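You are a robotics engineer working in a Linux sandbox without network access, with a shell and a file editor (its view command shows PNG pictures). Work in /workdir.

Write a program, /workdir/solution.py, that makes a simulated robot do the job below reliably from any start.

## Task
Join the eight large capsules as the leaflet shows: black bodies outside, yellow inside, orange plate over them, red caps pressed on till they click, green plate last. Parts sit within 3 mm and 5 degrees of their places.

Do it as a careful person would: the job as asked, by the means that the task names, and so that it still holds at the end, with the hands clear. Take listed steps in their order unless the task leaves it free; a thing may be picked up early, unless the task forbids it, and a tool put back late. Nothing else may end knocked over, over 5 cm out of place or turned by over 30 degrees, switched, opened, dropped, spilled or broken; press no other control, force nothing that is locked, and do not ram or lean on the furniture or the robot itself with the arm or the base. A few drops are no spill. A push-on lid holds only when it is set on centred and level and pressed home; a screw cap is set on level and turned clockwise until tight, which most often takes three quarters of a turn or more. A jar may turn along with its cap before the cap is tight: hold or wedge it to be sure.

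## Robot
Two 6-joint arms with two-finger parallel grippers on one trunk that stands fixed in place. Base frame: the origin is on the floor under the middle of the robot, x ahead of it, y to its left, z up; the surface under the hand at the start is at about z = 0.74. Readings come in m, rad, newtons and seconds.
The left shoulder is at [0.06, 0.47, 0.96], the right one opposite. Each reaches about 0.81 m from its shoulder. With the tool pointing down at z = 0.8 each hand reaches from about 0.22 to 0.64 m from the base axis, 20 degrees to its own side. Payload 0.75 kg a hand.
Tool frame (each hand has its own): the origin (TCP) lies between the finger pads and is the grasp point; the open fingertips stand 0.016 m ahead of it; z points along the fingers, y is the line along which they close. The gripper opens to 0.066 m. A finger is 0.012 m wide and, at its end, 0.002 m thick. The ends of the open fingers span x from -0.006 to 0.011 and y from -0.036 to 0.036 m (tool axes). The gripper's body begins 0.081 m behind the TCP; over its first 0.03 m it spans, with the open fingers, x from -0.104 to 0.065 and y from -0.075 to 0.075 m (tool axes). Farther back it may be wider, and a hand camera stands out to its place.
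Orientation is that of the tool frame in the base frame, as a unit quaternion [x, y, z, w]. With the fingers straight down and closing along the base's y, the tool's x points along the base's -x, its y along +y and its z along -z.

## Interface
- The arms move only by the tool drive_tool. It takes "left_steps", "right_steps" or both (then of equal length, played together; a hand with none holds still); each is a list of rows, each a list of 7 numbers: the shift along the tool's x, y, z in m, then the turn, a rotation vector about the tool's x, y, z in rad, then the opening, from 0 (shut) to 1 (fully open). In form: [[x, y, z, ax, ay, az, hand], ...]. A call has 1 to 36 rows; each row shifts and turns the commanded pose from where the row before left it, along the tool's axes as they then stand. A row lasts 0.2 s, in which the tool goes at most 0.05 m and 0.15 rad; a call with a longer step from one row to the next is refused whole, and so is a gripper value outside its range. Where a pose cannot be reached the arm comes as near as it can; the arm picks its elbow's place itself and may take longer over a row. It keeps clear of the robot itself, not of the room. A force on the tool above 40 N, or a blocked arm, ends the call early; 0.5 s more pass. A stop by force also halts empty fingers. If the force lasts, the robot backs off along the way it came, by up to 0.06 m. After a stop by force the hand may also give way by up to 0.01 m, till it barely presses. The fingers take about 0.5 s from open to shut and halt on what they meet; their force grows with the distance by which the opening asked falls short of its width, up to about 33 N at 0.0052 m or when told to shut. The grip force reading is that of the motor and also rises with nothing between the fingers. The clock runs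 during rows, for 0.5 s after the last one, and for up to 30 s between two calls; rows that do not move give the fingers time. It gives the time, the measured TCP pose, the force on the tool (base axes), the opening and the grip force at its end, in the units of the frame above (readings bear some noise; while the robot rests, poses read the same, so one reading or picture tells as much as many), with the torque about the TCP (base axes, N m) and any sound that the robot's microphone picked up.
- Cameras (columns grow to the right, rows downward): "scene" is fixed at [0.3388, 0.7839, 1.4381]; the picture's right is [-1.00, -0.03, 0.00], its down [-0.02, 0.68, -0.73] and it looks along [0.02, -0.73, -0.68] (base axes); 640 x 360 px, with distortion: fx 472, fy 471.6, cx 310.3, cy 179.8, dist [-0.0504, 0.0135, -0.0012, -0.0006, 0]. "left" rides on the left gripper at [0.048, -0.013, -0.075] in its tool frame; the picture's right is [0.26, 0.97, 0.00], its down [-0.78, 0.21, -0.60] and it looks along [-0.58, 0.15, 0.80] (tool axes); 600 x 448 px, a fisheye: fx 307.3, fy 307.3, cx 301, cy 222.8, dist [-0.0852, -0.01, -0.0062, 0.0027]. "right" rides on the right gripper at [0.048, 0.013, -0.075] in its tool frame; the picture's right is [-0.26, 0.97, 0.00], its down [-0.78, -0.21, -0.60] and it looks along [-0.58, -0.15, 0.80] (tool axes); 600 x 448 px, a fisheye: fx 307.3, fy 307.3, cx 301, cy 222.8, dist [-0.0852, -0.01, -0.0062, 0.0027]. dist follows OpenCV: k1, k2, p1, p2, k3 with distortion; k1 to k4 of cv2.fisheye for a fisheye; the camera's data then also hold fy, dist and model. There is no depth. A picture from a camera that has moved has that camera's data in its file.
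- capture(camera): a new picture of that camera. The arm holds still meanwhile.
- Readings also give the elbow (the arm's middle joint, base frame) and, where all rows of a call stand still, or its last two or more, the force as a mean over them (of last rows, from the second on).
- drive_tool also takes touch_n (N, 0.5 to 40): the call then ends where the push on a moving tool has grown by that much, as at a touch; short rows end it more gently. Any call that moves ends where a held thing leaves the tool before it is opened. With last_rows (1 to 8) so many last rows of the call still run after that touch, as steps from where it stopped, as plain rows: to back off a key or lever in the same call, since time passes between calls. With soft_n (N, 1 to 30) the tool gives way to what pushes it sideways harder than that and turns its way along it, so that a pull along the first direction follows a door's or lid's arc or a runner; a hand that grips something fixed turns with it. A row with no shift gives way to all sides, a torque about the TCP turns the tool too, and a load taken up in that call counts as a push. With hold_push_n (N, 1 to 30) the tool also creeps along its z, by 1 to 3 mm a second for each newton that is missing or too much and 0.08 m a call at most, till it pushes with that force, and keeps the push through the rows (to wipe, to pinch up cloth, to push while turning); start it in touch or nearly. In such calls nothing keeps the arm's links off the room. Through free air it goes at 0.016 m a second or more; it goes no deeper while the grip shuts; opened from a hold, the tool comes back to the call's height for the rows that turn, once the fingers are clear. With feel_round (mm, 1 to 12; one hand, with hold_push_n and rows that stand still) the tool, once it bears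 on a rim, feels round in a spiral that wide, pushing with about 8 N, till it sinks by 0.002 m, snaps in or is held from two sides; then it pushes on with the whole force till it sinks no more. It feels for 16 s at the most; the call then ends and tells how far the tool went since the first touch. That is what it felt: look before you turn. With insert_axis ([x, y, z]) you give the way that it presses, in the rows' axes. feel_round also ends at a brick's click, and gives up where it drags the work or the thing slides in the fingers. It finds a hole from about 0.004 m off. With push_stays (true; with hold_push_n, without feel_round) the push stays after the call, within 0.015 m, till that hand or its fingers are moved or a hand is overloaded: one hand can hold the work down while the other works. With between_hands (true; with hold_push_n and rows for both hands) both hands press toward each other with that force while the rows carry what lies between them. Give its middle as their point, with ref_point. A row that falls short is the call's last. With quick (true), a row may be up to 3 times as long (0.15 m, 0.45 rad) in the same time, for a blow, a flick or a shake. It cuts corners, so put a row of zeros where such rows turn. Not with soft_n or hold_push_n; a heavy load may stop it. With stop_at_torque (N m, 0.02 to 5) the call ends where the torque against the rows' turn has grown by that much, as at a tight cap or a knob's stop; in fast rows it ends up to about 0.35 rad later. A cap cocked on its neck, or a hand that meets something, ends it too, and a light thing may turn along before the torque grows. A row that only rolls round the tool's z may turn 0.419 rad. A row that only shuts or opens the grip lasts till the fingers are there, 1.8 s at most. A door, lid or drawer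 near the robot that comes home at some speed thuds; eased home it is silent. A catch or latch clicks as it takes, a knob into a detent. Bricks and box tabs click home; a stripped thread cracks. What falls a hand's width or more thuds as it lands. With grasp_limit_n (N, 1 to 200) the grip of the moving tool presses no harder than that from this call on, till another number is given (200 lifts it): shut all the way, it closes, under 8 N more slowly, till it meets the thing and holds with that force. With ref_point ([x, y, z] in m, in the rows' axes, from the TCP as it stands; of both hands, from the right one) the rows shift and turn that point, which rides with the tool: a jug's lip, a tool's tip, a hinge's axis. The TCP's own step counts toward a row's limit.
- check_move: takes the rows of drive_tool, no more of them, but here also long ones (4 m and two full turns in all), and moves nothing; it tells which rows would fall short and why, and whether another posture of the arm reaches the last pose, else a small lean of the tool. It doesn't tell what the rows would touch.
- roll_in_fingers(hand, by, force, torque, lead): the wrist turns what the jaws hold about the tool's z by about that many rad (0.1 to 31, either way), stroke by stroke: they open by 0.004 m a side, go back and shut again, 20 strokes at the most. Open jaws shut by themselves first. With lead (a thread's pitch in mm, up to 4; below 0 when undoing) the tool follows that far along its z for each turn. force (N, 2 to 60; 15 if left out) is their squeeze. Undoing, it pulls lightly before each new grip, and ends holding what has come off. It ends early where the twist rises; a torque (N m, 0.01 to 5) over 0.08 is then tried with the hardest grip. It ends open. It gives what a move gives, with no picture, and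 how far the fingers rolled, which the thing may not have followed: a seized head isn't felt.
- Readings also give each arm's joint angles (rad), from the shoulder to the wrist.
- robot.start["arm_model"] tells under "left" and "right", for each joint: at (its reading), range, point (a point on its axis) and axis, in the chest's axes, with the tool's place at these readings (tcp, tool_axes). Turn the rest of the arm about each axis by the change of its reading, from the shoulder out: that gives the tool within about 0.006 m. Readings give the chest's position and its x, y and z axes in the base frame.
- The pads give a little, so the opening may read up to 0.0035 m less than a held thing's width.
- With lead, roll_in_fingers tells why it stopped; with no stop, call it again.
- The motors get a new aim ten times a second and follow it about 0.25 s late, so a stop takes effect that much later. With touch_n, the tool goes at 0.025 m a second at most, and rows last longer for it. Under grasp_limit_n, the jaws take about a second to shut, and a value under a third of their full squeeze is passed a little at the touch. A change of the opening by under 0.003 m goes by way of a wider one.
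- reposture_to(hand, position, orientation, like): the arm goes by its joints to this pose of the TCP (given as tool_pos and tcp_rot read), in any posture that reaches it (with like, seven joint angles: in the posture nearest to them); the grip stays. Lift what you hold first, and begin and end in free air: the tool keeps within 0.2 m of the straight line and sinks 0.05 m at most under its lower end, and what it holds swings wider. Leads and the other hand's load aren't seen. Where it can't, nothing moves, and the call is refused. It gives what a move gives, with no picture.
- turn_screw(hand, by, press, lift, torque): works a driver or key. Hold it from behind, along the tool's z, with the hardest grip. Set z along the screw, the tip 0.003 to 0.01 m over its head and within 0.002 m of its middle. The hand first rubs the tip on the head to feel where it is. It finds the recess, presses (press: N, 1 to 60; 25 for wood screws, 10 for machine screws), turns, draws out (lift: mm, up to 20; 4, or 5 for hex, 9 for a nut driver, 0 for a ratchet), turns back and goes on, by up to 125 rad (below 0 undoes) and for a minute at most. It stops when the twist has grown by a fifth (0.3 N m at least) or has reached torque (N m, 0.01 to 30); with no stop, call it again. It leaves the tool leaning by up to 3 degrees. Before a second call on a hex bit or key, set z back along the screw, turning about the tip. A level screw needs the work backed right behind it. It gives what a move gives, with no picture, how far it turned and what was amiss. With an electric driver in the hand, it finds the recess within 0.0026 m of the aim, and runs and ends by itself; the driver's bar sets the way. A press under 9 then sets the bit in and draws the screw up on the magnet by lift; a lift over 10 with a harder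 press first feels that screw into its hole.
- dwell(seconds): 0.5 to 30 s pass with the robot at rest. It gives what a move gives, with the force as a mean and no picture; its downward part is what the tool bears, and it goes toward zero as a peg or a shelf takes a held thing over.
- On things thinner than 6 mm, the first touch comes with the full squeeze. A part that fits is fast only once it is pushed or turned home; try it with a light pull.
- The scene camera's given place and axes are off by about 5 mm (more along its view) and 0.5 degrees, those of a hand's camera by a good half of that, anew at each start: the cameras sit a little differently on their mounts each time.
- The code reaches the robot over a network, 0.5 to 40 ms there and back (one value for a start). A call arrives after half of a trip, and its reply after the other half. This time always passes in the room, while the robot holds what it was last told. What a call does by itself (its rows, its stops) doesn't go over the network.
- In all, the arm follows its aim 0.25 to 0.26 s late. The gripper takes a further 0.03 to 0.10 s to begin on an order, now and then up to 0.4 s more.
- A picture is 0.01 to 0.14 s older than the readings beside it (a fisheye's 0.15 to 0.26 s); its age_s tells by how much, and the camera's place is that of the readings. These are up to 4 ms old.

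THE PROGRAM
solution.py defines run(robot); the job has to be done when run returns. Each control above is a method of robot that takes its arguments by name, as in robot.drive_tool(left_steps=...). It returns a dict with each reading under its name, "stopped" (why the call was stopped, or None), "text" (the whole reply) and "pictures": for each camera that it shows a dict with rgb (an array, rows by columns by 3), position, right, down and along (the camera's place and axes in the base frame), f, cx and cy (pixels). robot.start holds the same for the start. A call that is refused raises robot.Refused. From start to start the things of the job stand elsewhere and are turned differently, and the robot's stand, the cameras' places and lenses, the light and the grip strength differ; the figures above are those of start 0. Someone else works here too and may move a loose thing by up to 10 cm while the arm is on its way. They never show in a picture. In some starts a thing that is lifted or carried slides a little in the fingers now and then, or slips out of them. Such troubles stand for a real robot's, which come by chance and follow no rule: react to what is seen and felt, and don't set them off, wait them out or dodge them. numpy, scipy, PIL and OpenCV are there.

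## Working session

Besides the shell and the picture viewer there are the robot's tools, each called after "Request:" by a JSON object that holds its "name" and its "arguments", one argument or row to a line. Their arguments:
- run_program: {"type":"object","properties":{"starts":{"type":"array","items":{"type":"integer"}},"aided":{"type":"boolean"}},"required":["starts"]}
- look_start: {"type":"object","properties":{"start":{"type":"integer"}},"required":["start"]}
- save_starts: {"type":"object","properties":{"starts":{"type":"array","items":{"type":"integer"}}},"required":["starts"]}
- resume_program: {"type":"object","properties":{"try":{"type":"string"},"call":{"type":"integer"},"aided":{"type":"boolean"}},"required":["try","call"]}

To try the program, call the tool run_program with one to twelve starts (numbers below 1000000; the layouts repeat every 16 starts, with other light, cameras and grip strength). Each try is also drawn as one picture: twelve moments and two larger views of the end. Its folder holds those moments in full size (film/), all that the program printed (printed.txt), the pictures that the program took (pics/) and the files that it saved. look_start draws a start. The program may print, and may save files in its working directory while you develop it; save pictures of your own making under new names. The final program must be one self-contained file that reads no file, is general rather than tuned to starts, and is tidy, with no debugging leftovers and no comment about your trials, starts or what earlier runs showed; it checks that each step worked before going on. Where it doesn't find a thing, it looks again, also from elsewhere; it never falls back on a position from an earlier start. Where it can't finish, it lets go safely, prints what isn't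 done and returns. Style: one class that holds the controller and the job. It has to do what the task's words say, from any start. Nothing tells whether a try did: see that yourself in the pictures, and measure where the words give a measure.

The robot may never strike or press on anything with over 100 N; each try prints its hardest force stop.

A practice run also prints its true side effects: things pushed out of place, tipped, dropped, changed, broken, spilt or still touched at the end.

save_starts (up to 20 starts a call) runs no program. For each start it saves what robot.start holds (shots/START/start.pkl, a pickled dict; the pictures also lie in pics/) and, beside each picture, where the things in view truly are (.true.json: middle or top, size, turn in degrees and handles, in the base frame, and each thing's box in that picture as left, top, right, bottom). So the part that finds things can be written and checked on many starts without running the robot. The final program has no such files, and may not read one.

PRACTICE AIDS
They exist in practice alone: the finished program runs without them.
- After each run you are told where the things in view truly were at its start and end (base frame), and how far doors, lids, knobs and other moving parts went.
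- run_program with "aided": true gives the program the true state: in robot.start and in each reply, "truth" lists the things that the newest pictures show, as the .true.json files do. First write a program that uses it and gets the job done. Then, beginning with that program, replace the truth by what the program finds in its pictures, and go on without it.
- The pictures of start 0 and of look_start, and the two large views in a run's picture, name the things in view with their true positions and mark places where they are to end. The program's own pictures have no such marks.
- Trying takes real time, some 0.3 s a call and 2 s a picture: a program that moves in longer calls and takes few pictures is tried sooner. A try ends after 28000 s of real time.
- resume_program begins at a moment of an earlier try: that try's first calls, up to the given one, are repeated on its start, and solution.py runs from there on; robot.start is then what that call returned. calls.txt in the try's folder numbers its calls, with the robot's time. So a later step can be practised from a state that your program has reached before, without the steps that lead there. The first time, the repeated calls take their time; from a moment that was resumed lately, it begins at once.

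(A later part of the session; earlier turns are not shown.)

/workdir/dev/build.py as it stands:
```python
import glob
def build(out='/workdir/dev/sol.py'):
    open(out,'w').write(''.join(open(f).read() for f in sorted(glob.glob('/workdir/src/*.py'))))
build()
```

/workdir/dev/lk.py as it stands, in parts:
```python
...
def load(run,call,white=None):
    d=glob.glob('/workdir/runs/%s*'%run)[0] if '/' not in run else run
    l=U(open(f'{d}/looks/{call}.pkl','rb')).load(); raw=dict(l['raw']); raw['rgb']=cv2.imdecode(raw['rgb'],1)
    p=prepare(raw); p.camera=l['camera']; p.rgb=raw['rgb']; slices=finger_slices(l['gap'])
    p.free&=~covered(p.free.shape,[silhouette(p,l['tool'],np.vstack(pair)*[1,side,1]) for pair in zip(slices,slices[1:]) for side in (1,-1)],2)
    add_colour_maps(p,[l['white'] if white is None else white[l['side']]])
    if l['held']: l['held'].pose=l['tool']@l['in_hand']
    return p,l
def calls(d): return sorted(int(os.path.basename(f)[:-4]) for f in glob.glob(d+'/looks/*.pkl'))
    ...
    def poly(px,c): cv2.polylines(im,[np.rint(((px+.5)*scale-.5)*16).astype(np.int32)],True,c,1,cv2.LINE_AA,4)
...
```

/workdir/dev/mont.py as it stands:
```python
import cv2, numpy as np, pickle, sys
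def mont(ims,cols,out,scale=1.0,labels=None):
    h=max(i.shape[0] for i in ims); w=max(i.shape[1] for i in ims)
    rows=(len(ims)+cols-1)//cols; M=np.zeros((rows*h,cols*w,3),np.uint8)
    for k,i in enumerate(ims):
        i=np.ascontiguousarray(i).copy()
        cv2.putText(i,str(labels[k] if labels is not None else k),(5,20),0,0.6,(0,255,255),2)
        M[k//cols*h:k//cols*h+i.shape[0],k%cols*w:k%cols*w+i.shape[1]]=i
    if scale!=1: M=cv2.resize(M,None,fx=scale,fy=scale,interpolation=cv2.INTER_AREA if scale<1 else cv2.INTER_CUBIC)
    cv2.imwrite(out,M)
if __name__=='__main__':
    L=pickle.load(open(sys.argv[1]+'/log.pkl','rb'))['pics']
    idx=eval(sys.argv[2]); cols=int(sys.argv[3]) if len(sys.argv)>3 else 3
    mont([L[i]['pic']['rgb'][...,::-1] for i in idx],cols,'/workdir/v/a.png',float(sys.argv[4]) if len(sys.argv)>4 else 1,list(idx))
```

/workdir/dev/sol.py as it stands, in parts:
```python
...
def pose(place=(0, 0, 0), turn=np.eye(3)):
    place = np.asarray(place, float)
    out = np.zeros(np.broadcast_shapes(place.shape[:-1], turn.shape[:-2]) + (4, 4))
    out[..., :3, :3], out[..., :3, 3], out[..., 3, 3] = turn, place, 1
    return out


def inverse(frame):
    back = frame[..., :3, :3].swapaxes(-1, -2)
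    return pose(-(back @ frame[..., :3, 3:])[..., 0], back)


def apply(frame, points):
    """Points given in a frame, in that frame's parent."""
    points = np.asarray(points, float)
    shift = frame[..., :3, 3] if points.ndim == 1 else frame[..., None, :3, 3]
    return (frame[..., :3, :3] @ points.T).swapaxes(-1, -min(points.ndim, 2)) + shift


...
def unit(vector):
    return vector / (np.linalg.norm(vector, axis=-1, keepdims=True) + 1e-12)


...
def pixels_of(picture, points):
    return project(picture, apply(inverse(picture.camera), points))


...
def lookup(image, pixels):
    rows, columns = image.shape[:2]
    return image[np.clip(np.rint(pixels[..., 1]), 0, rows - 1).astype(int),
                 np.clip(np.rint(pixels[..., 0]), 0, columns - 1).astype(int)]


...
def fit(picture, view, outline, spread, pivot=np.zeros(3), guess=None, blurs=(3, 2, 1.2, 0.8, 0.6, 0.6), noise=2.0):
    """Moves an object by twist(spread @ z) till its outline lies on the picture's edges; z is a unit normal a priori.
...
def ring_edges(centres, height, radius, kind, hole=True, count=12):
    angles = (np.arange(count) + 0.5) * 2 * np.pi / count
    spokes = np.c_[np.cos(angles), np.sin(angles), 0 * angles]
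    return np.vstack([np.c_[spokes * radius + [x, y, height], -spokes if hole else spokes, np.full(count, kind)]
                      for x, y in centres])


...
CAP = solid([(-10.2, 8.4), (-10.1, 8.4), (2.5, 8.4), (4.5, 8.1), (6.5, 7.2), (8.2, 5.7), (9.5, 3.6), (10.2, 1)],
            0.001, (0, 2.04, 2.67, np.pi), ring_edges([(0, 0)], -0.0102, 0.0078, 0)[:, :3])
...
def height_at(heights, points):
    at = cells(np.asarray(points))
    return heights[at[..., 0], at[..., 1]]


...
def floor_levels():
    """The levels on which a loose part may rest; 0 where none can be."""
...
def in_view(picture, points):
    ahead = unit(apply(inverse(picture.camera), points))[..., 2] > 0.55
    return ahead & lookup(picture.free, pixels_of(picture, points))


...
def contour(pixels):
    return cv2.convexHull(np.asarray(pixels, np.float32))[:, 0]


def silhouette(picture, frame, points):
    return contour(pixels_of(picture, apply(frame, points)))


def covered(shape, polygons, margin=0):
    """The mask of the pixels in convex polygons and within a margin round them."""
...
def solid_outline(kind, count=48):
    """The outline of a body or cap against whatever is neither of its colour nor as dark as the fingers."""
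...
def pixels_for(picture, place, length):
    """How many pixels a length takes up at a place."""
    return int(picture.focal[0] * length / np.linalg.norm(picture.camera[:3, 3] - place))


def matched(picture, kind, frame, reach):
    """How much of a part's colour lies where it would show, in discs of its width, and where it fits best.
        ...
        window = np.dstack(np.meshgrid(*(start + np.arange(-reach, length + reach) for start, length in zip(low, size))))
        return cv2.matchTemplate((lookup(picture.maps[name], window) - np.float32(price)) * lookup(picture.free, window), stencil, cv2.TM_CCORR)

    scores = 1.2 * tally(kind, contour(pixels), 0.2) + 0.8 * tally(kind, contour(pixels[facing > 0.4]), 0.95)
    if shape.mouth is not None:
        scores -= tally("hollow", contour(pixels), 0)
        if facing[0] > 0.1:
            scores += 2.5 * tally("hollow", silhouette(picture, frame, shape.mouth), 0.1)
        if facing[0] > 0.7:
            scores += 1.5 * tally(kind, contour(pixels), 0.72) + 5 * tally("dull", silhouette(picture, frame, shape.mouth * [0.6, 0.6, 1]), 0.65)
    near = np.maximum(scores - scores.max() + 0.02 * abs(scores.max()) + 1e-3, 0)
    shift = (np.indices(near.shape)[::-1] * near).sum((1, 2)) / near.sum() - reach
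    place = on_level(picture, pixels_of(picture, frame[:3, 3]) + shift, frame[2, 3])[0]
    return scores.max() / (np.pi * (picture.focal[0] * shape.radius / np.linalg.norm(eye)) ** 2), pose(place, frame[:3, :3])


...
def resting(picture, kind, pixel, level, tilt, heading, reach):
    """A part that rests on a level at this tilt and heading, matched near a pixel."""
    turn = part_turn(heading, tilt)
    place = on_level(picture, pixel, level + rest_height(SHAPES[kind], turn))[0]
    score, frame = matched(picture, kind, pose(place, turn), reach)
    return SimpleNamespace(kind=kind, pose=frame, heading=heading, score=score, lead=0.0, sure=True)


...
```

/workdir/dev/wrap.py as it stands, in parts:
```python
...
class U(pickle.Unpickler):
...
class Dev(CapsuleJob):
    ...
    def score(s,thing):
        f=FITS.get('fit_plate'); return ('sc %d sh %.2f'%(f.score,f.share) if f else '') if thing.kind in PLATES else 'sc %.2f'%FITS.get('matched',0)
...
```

```bash
cd /workdir; cat dev/lk.py; ls runs/035_start78/looks | sort -n | awk -F. '$1>=505 && $1<=625' | tr '\n' ' '
```

```text
"""lk.py RUN call,call,... [cols scale crop] : overlays of believed things on looks"""
import build,sys
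from wrap import *
from mont import mont
def load(run,call,white=None):
    d=glob.glob('/workdir/runs/%s*'%run)[0] if '/' not in run else run
    l=U(open(f'{d}/looks/{call}.pkl','rb')).load(); raw=dict(l['raw']); raw['rgb']=cv2.imdecode(raw['rgb'],1)
    p=prepare(raw); p.camera=l['camera']; p.rgb=raw['rgb']; slices=finger_slices(l['gap'])
    p.free&=~covered(p.free.shape,[silhouette(p,l['tool'],np.vstack(pair)*[1,side,1]) for pair in zip(slices,slices[1:]) for side in (1,-1)],2)
    add_colour_maps(p,[l['white'] if white is None else white[l['side']]])
    if l['held']: l['held'].pose=l['tool']@l['in_hand']
    return p,l
def calls(d): return sorted(int(os.path.basename(f)[:-4]) for f in glob.glob(d+'/looks/*.pkl'))
def whites(d):
    W={'left':[],'right':[]}
    for c in calls(d)[:14]:
        p,l=load(d,c); W[l['side']]+=board_colour(p)
    return {k:np.median(v,0) for k,v in W.items()}
def draw(p,l,scale=1,extra=(),over=True):
    im=cv2.resize(p.rgb,None,fx=scale,fy=scale,interpolation=cv2.INTER_CUBIC)
    def poly(px,c): cv2.polylines(im,[np.rint(((px+.5)*scale-.5)*16).astype(np.int32)],True,c,1,cv2.LINE_AA,4)
    if over:
        for t in l['things']+([l['held']] if l['held'] else [])+list(extra):
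            if unit(apply(inverse(p.camera),t.pose[:3,3]))[2]<0.4: continue
            if t.kind in PLATES:
                for q in pixels_of(p,apply(t.pose,t.shape.edges[:,:3])): cv2.circle(im,tuple(np.rint((q+.5)*scale-.5).astype(int).tolist()),1,(0,255,255),-1)
            else: poly(silhouette(p,t.pose,t.shape.hull),(0,255,255))
    return im
if __name__=='__main__':
    cv2.imwrite('/workdir/v/a.png',np.zeros((8,8),np.uint8))
    a=sys.argv; cols=int(a[3]) if len(a)>3 else 2; sc=float(a[4]) if len(a)>4 else 1; crop=eval(a[5]) if len(a)>5 else None; ims=[]
    for c in a[2].split(','):
        p,l=load(a[1],c.strip('n')); im=draw(p,l,sc,over='n' not in c)
        if crop: x0,y0,x1,y1=(int(v*sc) for v in crop); im=im[y0:y1,x0:x1].copy()
        cv2.putText(im,c,(4,14),0,0.5,(255,0,255),1); ims.append(im)
    while len(ims)%cols: ims.append(ims[0]*0)
    cv2.imwrite('/workdir/v/a.png',np.vstack([np.hstack(ims[i:i+cols]) for i in range(0,len(ims),cols)])[...,::-1])
507.pkl 511.pkl 513.pkl 515.pkl 523.pkl 526.pkl 528.pkl 535.pkl 537.pkl 539.pkl 546.pkl 548.pkl 550.pkl 557.pkl 559.pkl 561.pkl 563.pkl 565.pkl 567.pkl 573.pkl 575.pkl 577.pkl 586.pkl 588.pkl 590.pkl 601.pkl 603.pkl 605.pkl 607.pkl 609.pkl 611.pkl 613.pkl 615.pkl 618.pkl 620.pkl 622.pkl 624.pkl 
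```

```bash
cd /workdir/dev; python lk.py 035_start78 511n,535n,563n,577,586n,588n,590,601n 4 1.6 "(180,40,420,300)"
```

```text
(no output)
```

View /workdir/v/a.png

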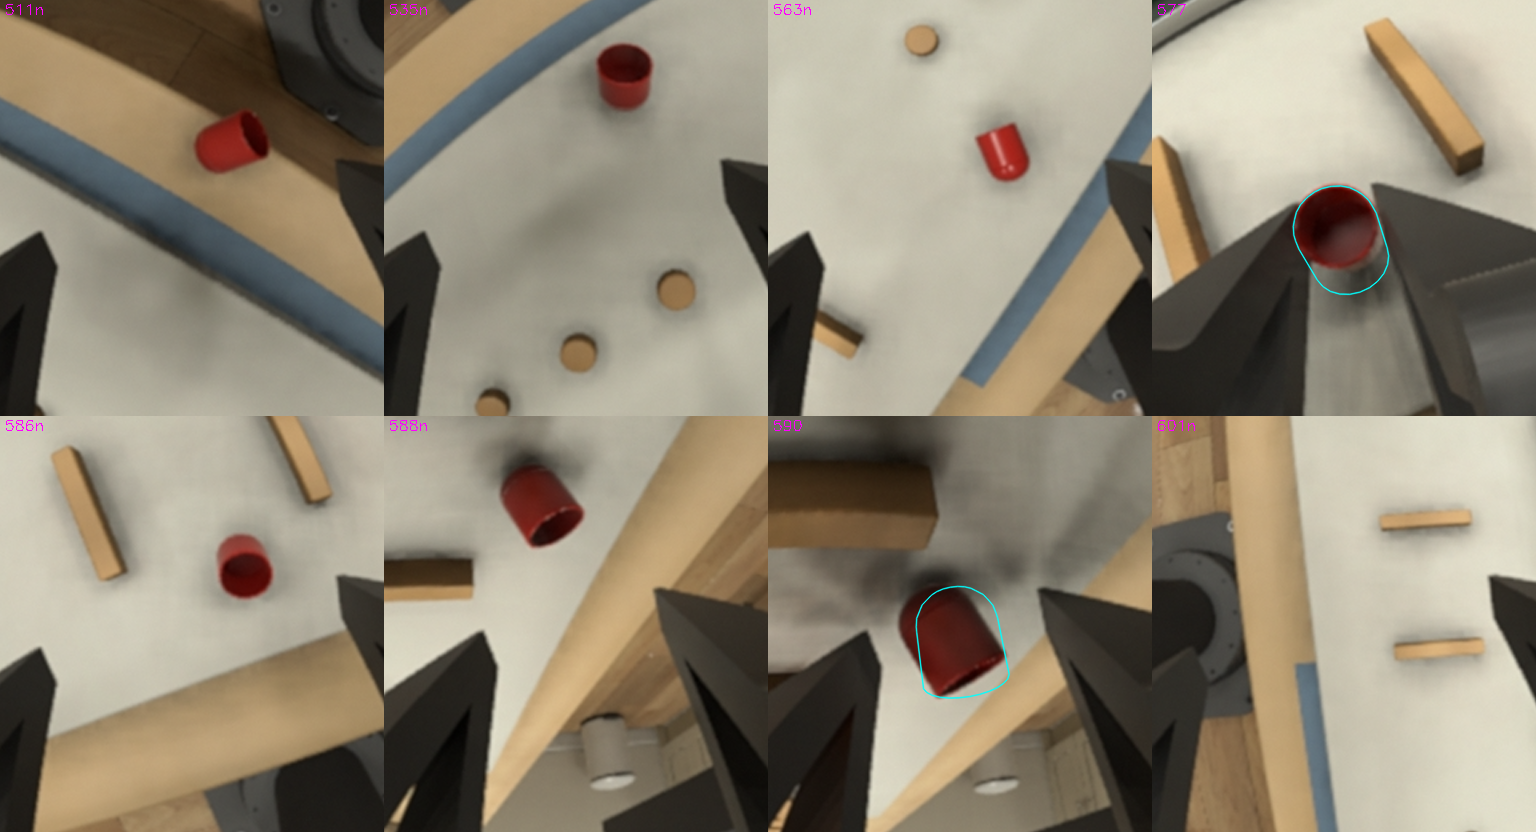

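```bash
cd /workdir/dev; python lk.py 035_start78 557,559,561,563,565,567,573,575,535,586,588,511 4 1.4 "(170,20,440,290)"; cat e30.py
```

```text
"""evaluate best_rest on cap close-ups"""
from lk import *
import sol
data=pickle.load(open('caps.pkl','rb')); floor=floor_levels(); res=[]
rows=pickle.load(open('e29.pkl','rb'))[0]; dull={(r[7],r[8]) for r in rows if r[0]<20 and r[2]<0.51}
S={}; inner=sol.resting
def spy(p,k,px,level,tilt,h,reach):
    r=inner(p,k,px,level,tilt,h,reach); S[tilt]=max(S.get(tilt,-9),r.score); return r
sol.resting=spy
for k,(d,c,q,tilt,t) in enumerate(data):
    if 80<tilt<100 or tilt<20 and (d[-11:],c) not in dull and k%2: continue
    p,l=load(d,c)
    if not in_view(p,q[None]+[[0,0,0],[.011,0,0],[-.011,0,0],[0,.011,0],[0,-.011,0]]).all(): continue
    px=pixels_of(p,q); level=float(height_at(floor,q))
    if abs(q[2]-.01-level)>0.003: continue
    S.clear(); b=best_rest(p,'red',px,level,int(pixels_for(p,q,0.0084)*1.2)+1)
    e=np.degrees(tilt_of(b.pose)); err=np.linalg.norm((b.pose[:3,3]-q)[:2])*1e3; res.append((tilt,e,err,b.lead,b.score))
    if abs(e-tilt)>12 or b.lead<0.08 and tilt<20 or '-v' in sys.argv and tilt>140: print(d[-11:],c,tilt,'->%d err %.1f lead %.2f view %d'%(e,err,b.lead,np.degrees(np.arccos(unit(p.camera[:3,3]-q)[2]))),['%.2f'%v for v in S.values()])
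a=np.array(res); np.set_printoptions(precision=2)
for lo,hi in ((0,20),(100,130),(140,165),(170,181)):
    b=a[(a[:,0]>=lo)&(a[:,0]<hi)]; ok=np.abs(b[:,0]-b[:,1])<12; print(lo,len(b),'ok',ok.sum(),'err',np.percentile(b[ok,2],[50,90,100]),'lead',np.percentile(b[ok,3],[0,10,50]),'score',np.percentile(b[ok,4],[0,10,50]))
```

View /workdir/v/a.png

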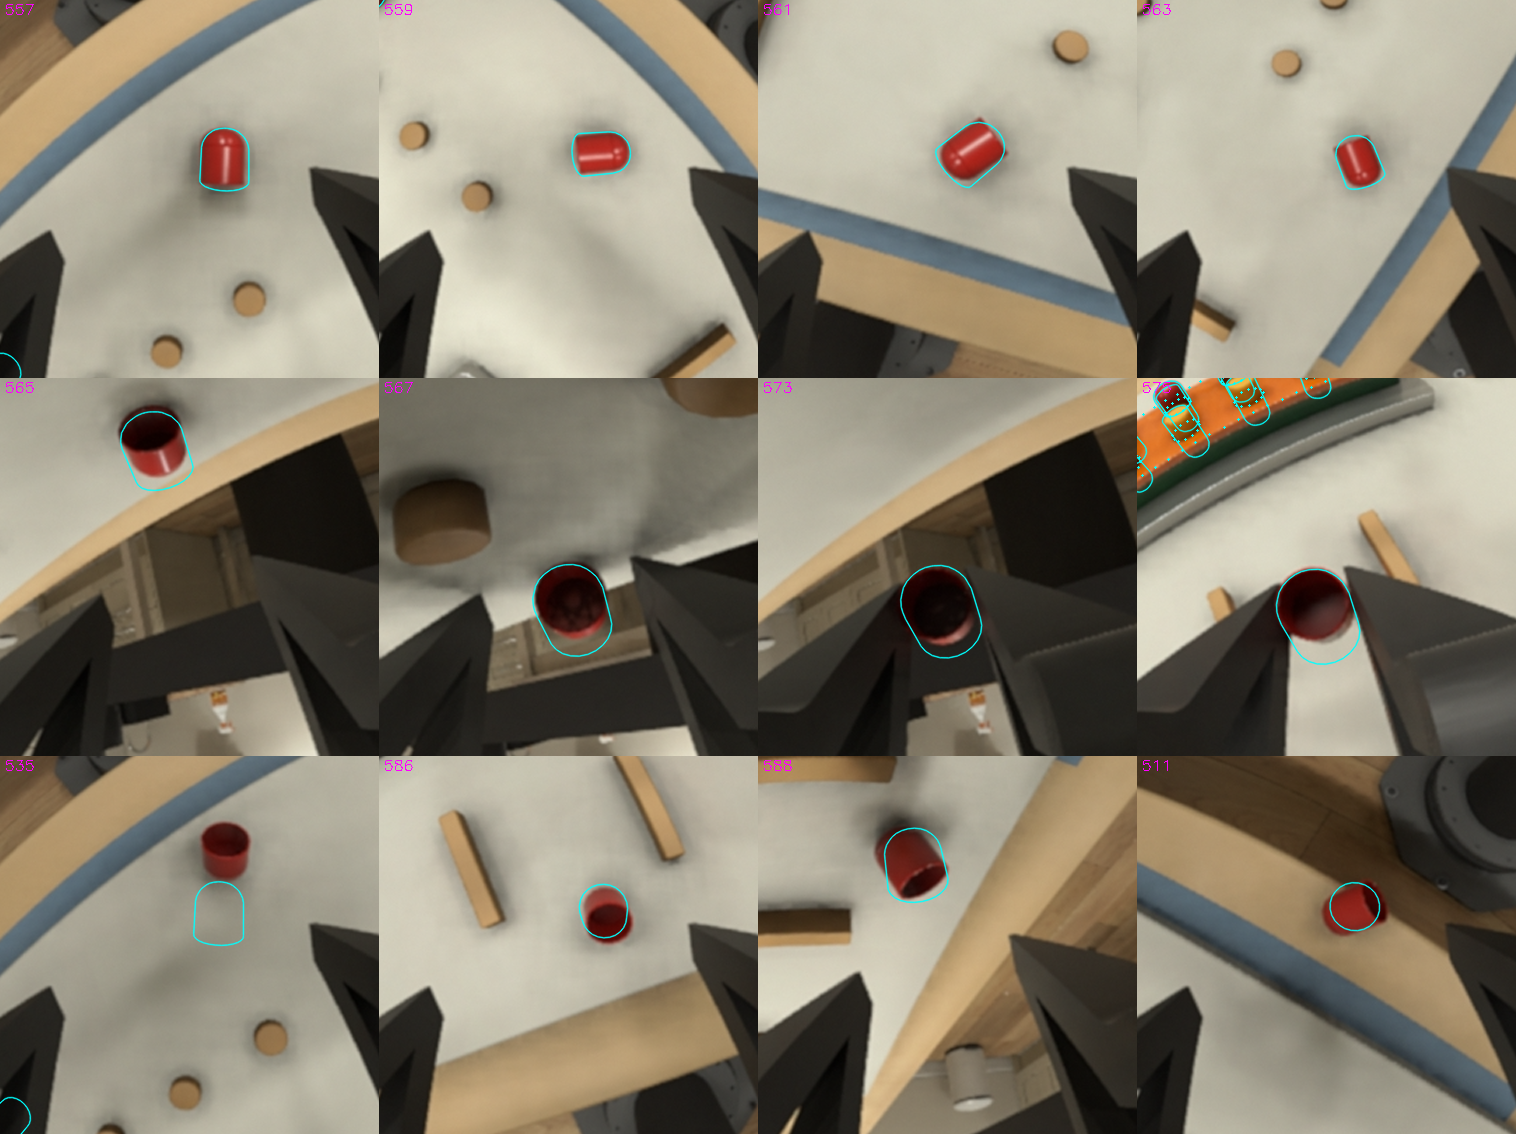

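```bash
cd /workdir/dev; grep -l "caps.pkl" *.py; cat e27.py 2>/dev/null | head -30; cat e28.py | head -30; nproc; python - <<'EOF'
import pickle,collections
d=pickle.load(open('/workdir/dev/caps.pkl','rb')); print(len(d),d[0]); print(sorted(collections.Counter(int(round(x[3]/5)*5) for x in d).items()))
EOF
```

```text
e28.py
e29.py
e30.py
from lk import *
from multiprocessing import Pool
def one(n):
    rb=SimpleNamespace(start=pickle.load(open(f'/workdir/shots/{n}/start.pkl','rb'))); job=CapsuleJob(rb)
    p=prepare(rb.start['pictures']['scene']); ok=job.place_fixture(p,0.008)
    return '%d %s %s'%(n,'' if ok else 'FAIL',mm(inverse(job.base)[:2,3]-OS[n%16]))
with Pool(2) as P_: print('; '.join(P_.map(one,range(1000,1020))))
"""collect close-ups of caps with truth"""
from lk import *
out=[]
for d in sorted(glob.glob('/workdir/runs/02[4-9]*')+glob.glob('/workdir/runs/03[0-3]*')):
    if not os.path.isdir(d+'/looks'): continue
    for c in calls(d):
        try: l=U(open(f'{d}/looks/{c}.pkl','rb')).load()
        except Exception: continue
        if l.get('caller')!='view' or not l['truth']: continue
        eye=l['camera'][:3,3]
        for t in l['truth']:
            if t['name']!='large red cap': continue
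            q=np.array(t['centre'])-l['O']; s=eye-q
            if q[2]<0.78 and np.linalg.norm(s)<0.2 and unit(s)[2]>0.88: out.append((d,c,q,t['tilt'],t))
pickle.dump(out,open('caps.pkl','wb'))
from collections import Counter
print(len(out),Counter(int(round(o[3]/9)*9) for o in out)); print(out[0][4])
2
551 ('/workdir/runs/024_start10', 40, array([ 0.074, -0.02 ,  0.762]), 0, {'name': 'large red cap', 'centre': [0.594, 0.04, 0.762], 'size': [0.017, 0.017, 0.02], 'yaw': 129.0, 'tilt': 0, 'foot_top_z': [0.752, 0.772]})
[(0, 464), (90, 23), (115, 33), (155, 9), (180, 22)]
```

```bash
cd /workdir/dev; cat > e33.py <<'EOF'
"""collect cap close-ups (cropped prepared pictures) with truth"""
from lk import *
out=[]; floor=floor_levels()
HAND={('035_start78',535):(153,(-176,-134)),('035_start78',586):(153,(-163.6,-4.2)),('035_start78',511):(153,(-236,-145)),**{('035_start78',c):(90,(-159.2,-138)) for c in (557,559,561,563)}}
n=0
for d in sorted(glob.glob('/workdir/runs/02[4-9]*')+glob.glob('/workdir/runs/03[0-9]*')):
    if not os.path.isdir(d+'/looks'): continue
    for c in calls(d):
        try: l=U(open(f'{d}/looks/{c}.pkl','rb')).load()
        except Exception: continue
        if l.get('caller')!='view' or not l['truth']: continue
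        eye=l['camera'][:3,3]; name=d.split('/')[-1]
        caps=[(np.array(t['centre'])-l['O'],t['tilt'],t['yaw']) for t in l['truth'] if t['name']=='large red cap']
        if (name,c) in HAND:
            tilt,xy=HAND[name,c]; q=np.r_[np.array(xy)/1e3,0]; q[2]=height_at(floor,q)+.0095; caps.append((q,tilt,0))
        for q,tilt,yaw in caps:
            s=eye-q
            if not(q[2]<0.78 and np.linalg.norm(s)<0.2 and unit(s)[2]>0.88): continue
            level=float(height_at(floor,q))
            if abs(q[2]-.01-level)>0.003: continue
            out.append((d,c,q,tilt,yaw))
pickle.dump(out,open('caps.pkl','wb'))
from collections import Counter
print(len(out),sorted(Counter(int(round(o[3]/9)*9) for o in out).items()))
tiles=[]
for d,c,q,tilt,yaw in sorted([o for o in out if o[3]>20],key=lambda o:o[3]):
    p,l=load(d,c); px=pixels_of(p,q); r=pixels_for(p,q,0.017)
    t=cv2.resize(cv2.getRectSubPix(p.rgb,(2*r,2*r),tuple(map(float,px))),(80,80),interpolation=cv2.INTER_CUBIC); cv2.putText(t,str(tilt),(1,10),0,0.35,(0,0,255),1); tiles.append(t)
while len(tiles)%16: tiles.append(tiles[0]*0)
cv2.imwrite('/workdir/v/a.png',np.vstack([np.hstack(tiles[i:i+16]) for i in range(0,len(tiles),16)])[...,::-1])
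EOF
time python e33.py
```

```text
722 [(0, 609), (90, 29), (117, 44), (153, 17), (180, 23)]
real	0m14.029s
user	0m5.906s
sys	0m3.794s
```

View /workdir/v/a.png

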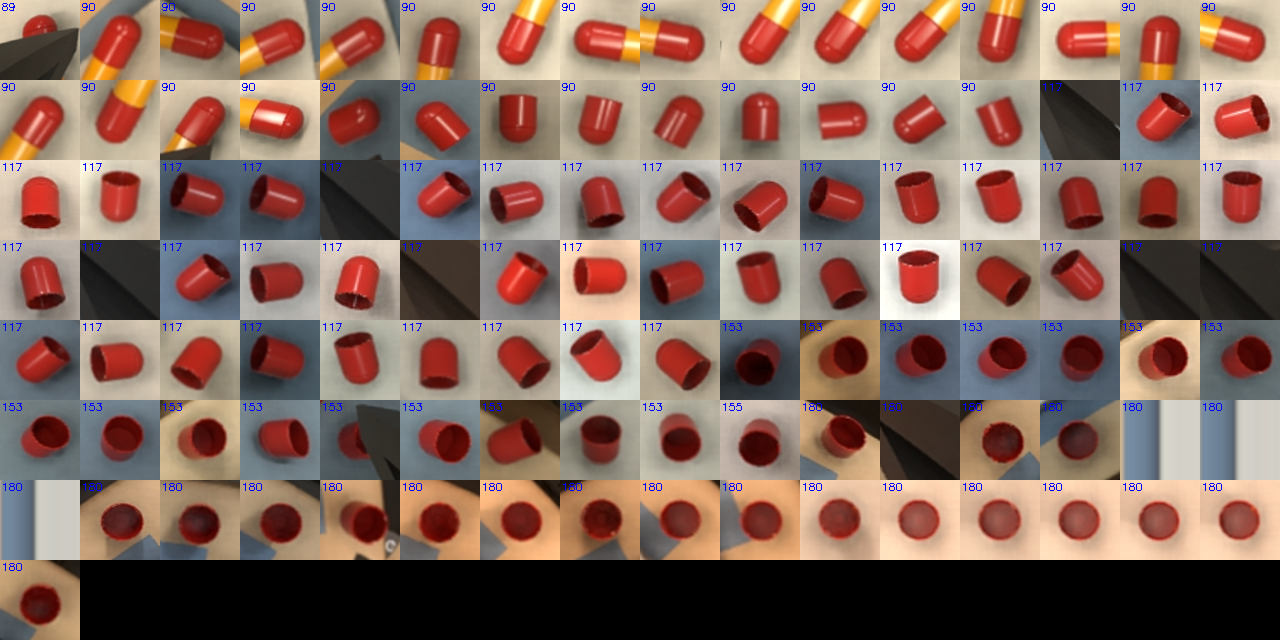

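```bash
cd /workdir/dev; cat > e34.py <<'EOF'
"""dump score terms by hypothesis"""
from lk import *
import sol
from multiprocessing import Pool
data=pickle.load(open('caps.pkl','rb')); floor=floor_levels()
TILTS=(0,np.pi/2,2.04,2.67,np.pi)
def area(p,name,poly,price):
    low=np.floor(poly.min(0))-1; size=(np.ceil(poly.max(0))-low+2).astype(int)
    st=cv2.resize(covered(3*size[::-1],[(poly-low)*3+1]).astype(np.float32),size,interpolation=cv2.INTER_AREA)
    w=np.dstack(np.meshgrid(*(s+np.arange(n) for s,n in zip(low,size))))
    return float(((lookup(p.maps[name],w)-price)*lookup(p.free,w)*st).sum())
def terms(p,frame):
    shape=CAP; eye=apply(inverse(frame),p.camera[:3,3]); px=pixels_of(p,apply(frame,shape.hull)); facing=(unit(eye-shape.hull)*shape.normals).sum(1)
    n=np.pi*(p.focal[0]*shape.radius/np.linalg.norm(eye))**2
    S=1.2*area(p,'red',contour(px),0.2)+0.8*area(p,'red',contour(px[facing>0.4]),0.95)
    H=-area(p,'hollow',contour(px),0)+(2.5*area(p,'hollow',silhouette(p,frame,shape.mouth),0.1) if facing[0]>0.1 else 0)
    A=area(p,'red',contour(px),0.5); D=area(p,'dull',silhouette(p,frame,shape.mouth*[.6,.6,1]),0.65)*(facing[0]>0.1)
    f=fit(p,inverse(p.camera)@frame,solid_outline('red'),np.diag([.001,.001,.001,.05,.05,.001]),blurs=(1.2,0.8,0.6))
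    return S/n,H/n,A/n,D/n,f.share,facing[0]
import inspect as I
src=I.getsource(sol.__dict__['matched'].__closure__[0].cell_contents if sol.matched.__closure__[0].cell_contents.__class__.__name__=='function' else sol.matched.__closure__[1].cell_contents)
exec(src.replace('if facing[0] > 0.7:','if False:'),sol.__dict__)
def one(o):
    d,c,q,tilt,yaw=o; p,l=load(d,c)
    if not in_view(p,q[None]+[[0,0,0],[.011,0,0],[-.011,0,0],[0,.011,0],[0,-.011,0]]).all(): return
    if 80<tilt<100 and lookup(p.maps['yellow'],pixels_of(p,q+ring_edges([(0,0)],0,.016,0)[:,:3])).max()>0.8 and int(d.split('/')[-1][:3])<30: return
    px=pixels_of(p,q); level=float(height_at(floor,q)); reach=int(pixels_for(p,q,0.0084)*1.2)+1; rows=[]
    for t in TILTS:
        rated=lambda h: resting(p,'red',px,level,t,h,reach)
        options=[rated(h) for h in np.arange(12 if 0<t<np.pi else 1)*np.pi/6]; first=max(options,key=lambda o:o.score)
        for op in [first]+[o for o in options if np.cos(o.heading-first.heading)<-0.99]:
            for step in (0.26,0.13,0.06) if len(options)>1 else ():
                op=max(op,rated(op.heading-step),rated(op.heading+step),key=lambda o:o.score)
            rows.append((np.degrees(t),op.heading,np.linalg.norm((op.pose[:3,3]-q)[:2]),*terms(p,op.pose)))
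    return d[-11:],c,tilt,np.array(rows)
rows=pickle.load(open('e29.pkl','rb'))[0]; dull={(r[7],r[8]) for r in rows if r[0]<20 and r[2]<0.51}
data=[o for k,o in enumerate(data) if o[3]>20 or k%2==0 or (o[0][-11:],o[1]) in dull]
with Pool(2) as P_: res=[r for r in P_.map(one,data) if r]
pickle.dump(res,open('e34.pkl','wb')); print(len(res))
EOF
time python e34.py
```

```text
379
real	0m56.782s
user	1m39.217s
sys	0m5.720s
```

```bash
cd /workdir/dev; cat > e35.py <<'EOF'
import pickle,numpy as np
np.set_printoptions(precision=2,suppress=True,linewidth=200)
res=pickle.load(open('e34.pkl','rb'))
def ev(score,verbose=True):
    bad=0; leads={}
    for name,c,tilt,r in res:
        s=score(r); right=np.abs(r[:,0]-tilt)<12
        k=np.argmax(np.where(right,r[:,3]+r[:,4]+r[:,7],-9)); other=np.arange(len(r))!=k
        lead=s[k]-s[other].max(); leads.setdefault(int(round(tilt/9)*9),[]).append(lead)
        if lead<0.03 and verbose: j=np.argmax(np.where(other,s,-9)); print(name,c,tilt,'->%d lead %.2f'%(r[j,0],lead),r[k,3:],r[j,3:])
    for t,v in sorted(leads.items()): print(t,len(v),np.percentile(v,[0,10,50]))
if __name__=='__main__':
    ev(lambda r:r[:,3]+r[:,4]+r[:,7])
EOF
python e35.py
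```

```text
/024_start3 734 180 ->152 lead -0.24 [0.85 0.54 0.42 0.12 0.25 1.  ] [0.83 0.52 0.3  0.11 0.55 0.91]
/024_start4 41 0 ->90 lead -0.11 [ 0.41 -0.    0.14 -0.    0.02 -0.97] [ 0.48 -0.04  0.15 -0.04  0.11  0.17]
/024_start5 1643 180 ->152 lead -0.04 [0.73 0.04 0.37 0.12 0.27 1.  ] [0.7  0.07 0.22 0.11 0.32 0.89]
030_start19 554 180 ->152 lead -0.28 [0.85 0.55 0.41 0.12 0.3  1.  ] [0.84 0.56 0.32 0.11 0.58 0.92]
033_start35 797 180 ->0 lead -0.10 [ 0.88 -0.17  0.44  0.12  0.31  1.  ] [ 0.95 -0.04  0.46  0.    0.22 -1.  ]
033_start35 977 180 ->0 lead -0.14 [ 0.88 -0.22  0.44  0.1   0.33  1.  ] [ 0.95 -0.01  0.46  0.    0.2  -1.  ]
033_start35 1103 180 ->0 lead -0.22 [ 0.64 -0.24  0.32  0.12  0.3   1.  ] [ 0.72  0.    0.35  0.    0.2  -1.  ]
033_start35 1108 180 ->0 lead -0.04 [ 0.62 -0.24  0.31  0.12  0.38  1.  ] [ 0.68  0.    0.33  0.    0.12 -1.  ]
033_start35 1113 180 ->0 lead -0.17 [ 0.63 -0.24  0.32  0.12  0.35  1.  ] [ 0.72  0.    0.35  0.    0.19 -1.  ]
033_start35 1118 180 ->0 lead -0.24 [ 0.58 -0.24  0.29  0.12  0.34  1.  ] [ 0.67  0.    0.32  0.    0.25 -1.  ]
033_start35 1123 180 ->0 lead -0.24 [ 0.61 -0.24  0.31  0.12  0.31  1.  ] [ 0.7  -0.    0.34  0.    0.22 -1.  ]
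033_start46 360 155 ->180 lead 0.01 [0.95 0.84 0.39 0.11 0.28 0.88] [0.88 0.81 0.44 0.12 0.36 1.  ]
035_start67 589 180 ->152 lead -0.15 [0.85 0.86 0.41 0.12 0.33 1.  ] [0.84 0.86 0.31 0.11 0.49 0.92]
0 291 [-0.11  0.27  0.44]
90 16 [0.05 0.12 0.26]
117 38 [0.29 0.36 0.42]
153 15 [0.01 0.05 0.15]
180 19 [-0.28 -0.24 -0.04]
```

```bash
cd /workdir/dev; cat > e36.py <<'EOF'
from e35 import *
from scipy.optimize import minimize
from collections import Counter
cnt=Counter(int(round(t/9)*9) for _,_,t,_ in res)
def train(feat,names):
    X=[feat(r) for *_,r in res]; K=[np.argmax(np.where(np.abs(r[:,0]-t)<12,r[:,3]+r[:,4]+r[:,7],-9)) for _,_,t,r in res]; W=[1/np.sqrt(cnt[int(round(t/9)*9)]) for _,_,t,_ in res]
    def loss(w):
        w=np.r_[1,w]; return sum(wt*np.log(np.exp(12*(x@w-x[k]@w)).sum()) for x,k,wt in zip(X,K,W))+0.02*(w**2).sum()
    w=np.r_[1,minimize(loss,np.zeros(len(names)-1)).x]; print(dict(zip(names,w.round(2).tolist()))); ev(lambda r:feat(r)@w); print()
S,H,A,D,E,F=range(3,9)
train(lambda r:np.c_[r[:,S],r[:,H],r[:,A],r[:,D],r[:,0]>170],'S H A D up'.split())
train(lambda r:np.c_[r[:,S],r[:,H],r[:,A],r[:,D]*(r[:,F]>.4),r[:,0]>170,r[:,0]<1,np.abs(r[:,0]-90)<1],'S H A D4 up zero flat'.split())
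train(lambda r:np.c_[r[:,S],r[:,H],r[:,A],r[:,D],r[:,E],r[:,0]>170,r[:,0]<1],'S H A D E up zero'.split())
EOF
python e36.py
```

```text
{'S': 1.0, 'H': 1.55, 'A': 2.39, 'D': 5.75, 'up': -0.09}
/024_start3 325 180 ->152 lead 0.02 [0.89 0.75 0.37 0.09 0.17 0.86] [0.84 0.74 0.33 0.1  0.14 0.92]
027_start23 525 117 ->90 lead 0.01 [ 1.28  0.15  0.58 -0.07  0.42  0.36] [ 1.28 -0.16  0.6  -0.    0.29 -0.08]
033_start35 515 117 ->90 lead -0.12 [ 1.26  0.12  0.57 -0.08  0.4   0.38] [ 1.27 -0.14  0.59 -0.    0.29 -0.06]
033_start35 977 180 ->0 lead 0.03 [ 0.88 -0.22  0.44  0.1   0.33  1.  ] [ 0.95 -0.01  0.46  0.    0.2  -1.  ]
033_start40 347 0 ->90 lead -0.08 [ 0.73  0.    0.27 -0.    0.36 -0.96] [ 0.71  0.    0.31  0.    0.12 -0.39]
033_start44 455 153 ->180 lead -0.03 [0.93 0.86 0.37 0.1  0.35 0.86] [0.86 0.82 0.43 0.12 0.4  1.  ]
033_start46 360 155 ->180 lead 0.01 [0.95 0.84 0.39 0.11 0.28 0.88] [0.88 0.81 0.44 0.12 0.36 1.  ]
035_start72 332 0 ->90 lead -0.11 [ 0.67  0.    0.26 -0.    0.2  -0.95] [ 0.68  0.    0.3   0.    0.11 -0.4 ]
035_start76 430 153 ->180 lead -0.07 [0.9  0.81 0.34 0.11 0.32 0.86] [0.84 0.78 0.42 0.12 0.35 1.  ]
035_start78 535 153 ->180 lead -0.01 [0.99 0.62 0.43 0.09 0.33 0.77] [0.96 0.57 0.48 0.11 0.37 0.98]
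035_start78 586 153 ->180 lead 0.02 [1.01 0.77 0.43 0.11 0.35 0.86] [0.94 0.73 0.47 0.12 0.36 1.  ]
0 291 [-0.11  0.27  0.71]
90 16 [0.1  0.11 0.16]
117 38 [-0.12  0.33  0.74]
153 15 [-0.07 -0.02  0.27]
180 19 [0.02 0.05 0.17]

{'S': 1.0, 'H': 1.37, 'A': 3.0, 'D4': 6.27, 'up': -0.16, 'zero': -0.04, 'flat': -0.01}
/024_start3 325 180 ->152 lead -0.03 [0.89 0.75 0.37 0.09 0.17 0.86] [0.84 0.74 0.33 0.1  0.14 0.92]
/024_start4 41 0 ->90 lead -0.04 [ 0.41 -0.    0.14 -0.    0.02 -0.97] [ 0.48 -0.04  0.15 -0.04  0.11  0.17]
033_start40 347 0 ->90 lead -0.13 [ 0.73  0.    0.27 -0.    0.36 -0.96] [ 0.71  0.    0.31  0.    0.12 -0.39]
033_start44 455 153 ->180 lead -0.01 [0.93 0.86 0.37 0.1  0.35 0.86] [0.86 0.82 0.43 0.12 0.4  1.  ]
035_start72 332 0 ->90 lead -0.16 [ 0.67  0.    0.26 -0.    0.2  -0.95] [ 0.68  0.    0.3   0.    0.11 -0.4 ]
035_start76 430 153 ->180 lead -0.06 [0.9  0.81 0.34 0.11 0.32 0.86] [0.84 0.78 0.42 0.12 0.35 1.  ]
035_start78 535 153 ->180 lead 0.01 [0.99 0.62 0.43 0.09 0.33 0.77] [0.96 0.57 0.48 0.11 0.37 0.98]
0 291 [-0.16  0.28  0.77]
90 16 [0.07 0.12 0.17]
117 38 [0.18 0.31 0.48]
153 15 [-0.06  0.    0.35]
180 19 [-0.03  0.06  0.18]

{'S': 1.0, 'H': 1.38, 'A': 2.3, 'D': 4.47, 'E': 0.67, 'up': -0.1, 'zero': -0.07}
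/024_start4 41 0 ->90 lead 0.02 [ 0.41 -0.    0.14 -0.    0.02 -0.97] [ 0.48 -0.04  0.15 -0.04  0.11  0.17]
030_start19 554 180 ->152 lead -0.05 [0.85 0.55 0.41 0.12 0.3  1.  ] [0.84 0.56 0.32 0.11 0.58 0.92]
033_start35 515 117 ->90 lead 0.01 [ 1.26  0.12  0.57 -0.08  0.4   0.38] [ 1.27 -0.14  0.59 -0.    0.29 -0.06]
033_start40 347 0 ->116 lead 0.00 [ 0.73  0.    0.27 -0.    0.36 -0.96] [0.7  0.   0.3  0.   0.16 0.04]
033_start44 455 153 ->180 lead -0.04 [0.93 0.86 0.37 0.1  0.35 0.86] [0.86 0.82 0.43 0.12 0.4  1.  ]
033_start46 360 155 ->180 lead -0.03 [0.95 0.84 0.39 0.11 0.28 0.88] [0.88 0.81 0.44 0.12 0.36 1.  ]
035_start72 332 0 ->90 lead -0.12 [ 0.67  0.    0.26 -0.    0.2  -0.95] [ 0.68  0.    0.3   0.    0.11 -0.4 ]
035_start76 430 153 ->180 lead -0.07 [0.9  0.81 0.34 0.11 0.32 0.86] [0.84 0.78 0.42 0.12 0.35 1.  ]
035_start78 535 153 ->180 lead -0.01 [0.99 0.62 0.43 0.09 0.33 0.77] [0.96 0.57 0.48 0.11 0.37 0.98]
0 291 [-0.12  0.3   0.8 ]
90 16 [0.23 0.26 0.3 ]
117 38 [0.01 0.38 0.73]
153 15 [-0.07 -0.03  0.29]
180 19 [-0.05  0.04  0.15]
```

```bash
cd /workdir/dev; cat > e37.py <<'EOF'
"""slanted views of the same caps"""
from lk import *
data=pickle.load(open('caps.pkl','rb')); out=[]
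HAND={('035_start78',535):(537,539),('035_start78',586):(588,590),('035_start78',511):(513,515),**{('035_start78',c):(565,567) for c in (557,559,561,563)}}
for k,(d,c,q,tilt,yaw) in enumerate(data):
    if tilt<20 and k%6: continue
    if 80<tilt<100 and int(d.split('/')[-1][:3])<30: continue
    p,l=load(d,c)
    if not in_view(p,q[None]+[[0,0,0],[.011,0,0],[-.011,0,0],[0,.011,0],[0,-.011,0]]).all(): continue
    others=[]
    for c2 in calls(d):
        if c2==c or abs(c2-c)>14: continue
        l2=U(open(f'{d}/looks/{c2}.pkl','rb')).load(); s=l2['camera'][:3,3]-q
        same=c2 in HAND.get((d.split('/')[-1],c),()) or any(t['name']=='large red cap' and np.linalg.norm(np.array(t['centre'])-l2['O']-q)<0.0015 and abs(t['tilt']-tilt)<3 for t in l2['truth'] or [])
        if same and not l2['held'] and np.linalg.norm(s)<0.22 and 0.35<unit(s)[2]<0.92:
            p2,_=load(d,c2)
            if in_view(p2,q[None]+[[0,0,0],[.009,0,0],[-.009,0,0],[0,.009,0],[0,-.009,0]]).all(): others.append((c2,int(np.degrees(np.arccos(unit(s)[2])))))
    if others: out.append((d,c,q,tilt,others))
pickle.dump(out,open('pairs.pkl','wb'))
from collections import Counter
print(len(out),sorted(Counter(int(round(o[3]/9)*9) for o in out).items()))
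for o in out:
    if o[3]>140 or 80<o[3]<100: print(o[0][-11:],o[1],o[3],o[4])
EOF
time python e37.py
```

```text
52 [(0, 16), (90, 7), (117, 16), (153, 8), (180, 5)]
/024_start3 325 180 [(314, 31), (327, 23)]
/024_start3 734 180 [(729, 30), (736, 41)]
027_start19 698 180 [(701, 35)]
027_start27 641 153 [(643, 34), (645, 53)]
027_start28 434 153 [(436, 26), (438, 43)]
030_start19 653 180 [(656, 37)]
033_start43 721 153 [(725, 23)]
033_start45 725 90 [(729, 40)]
033_start46 360 155 [(357, 28)]
035_start67 589 180 [(592, 36), (594, 56)]
035_start67 633 90 [(638, 59)]
035_start67 636 90 [(638, 59)]
035_start75 763 153 [(767, 23)]
035_start77 658 153 [(662, 23)]
035_start78 535 153 [(537, 39), (539, 58)]
035_start78 557 90 [(565, 57)]
035_start78 559 90 [(565, 57)]
035_start78 561 90 [(565, 57)]
035_start78 563 90 [(565, 57)]
035_start78 586 153 [(588, 45), (590, 61)]
real	0m11.795s
user	0m11.955s
sys	0m0.629s
```

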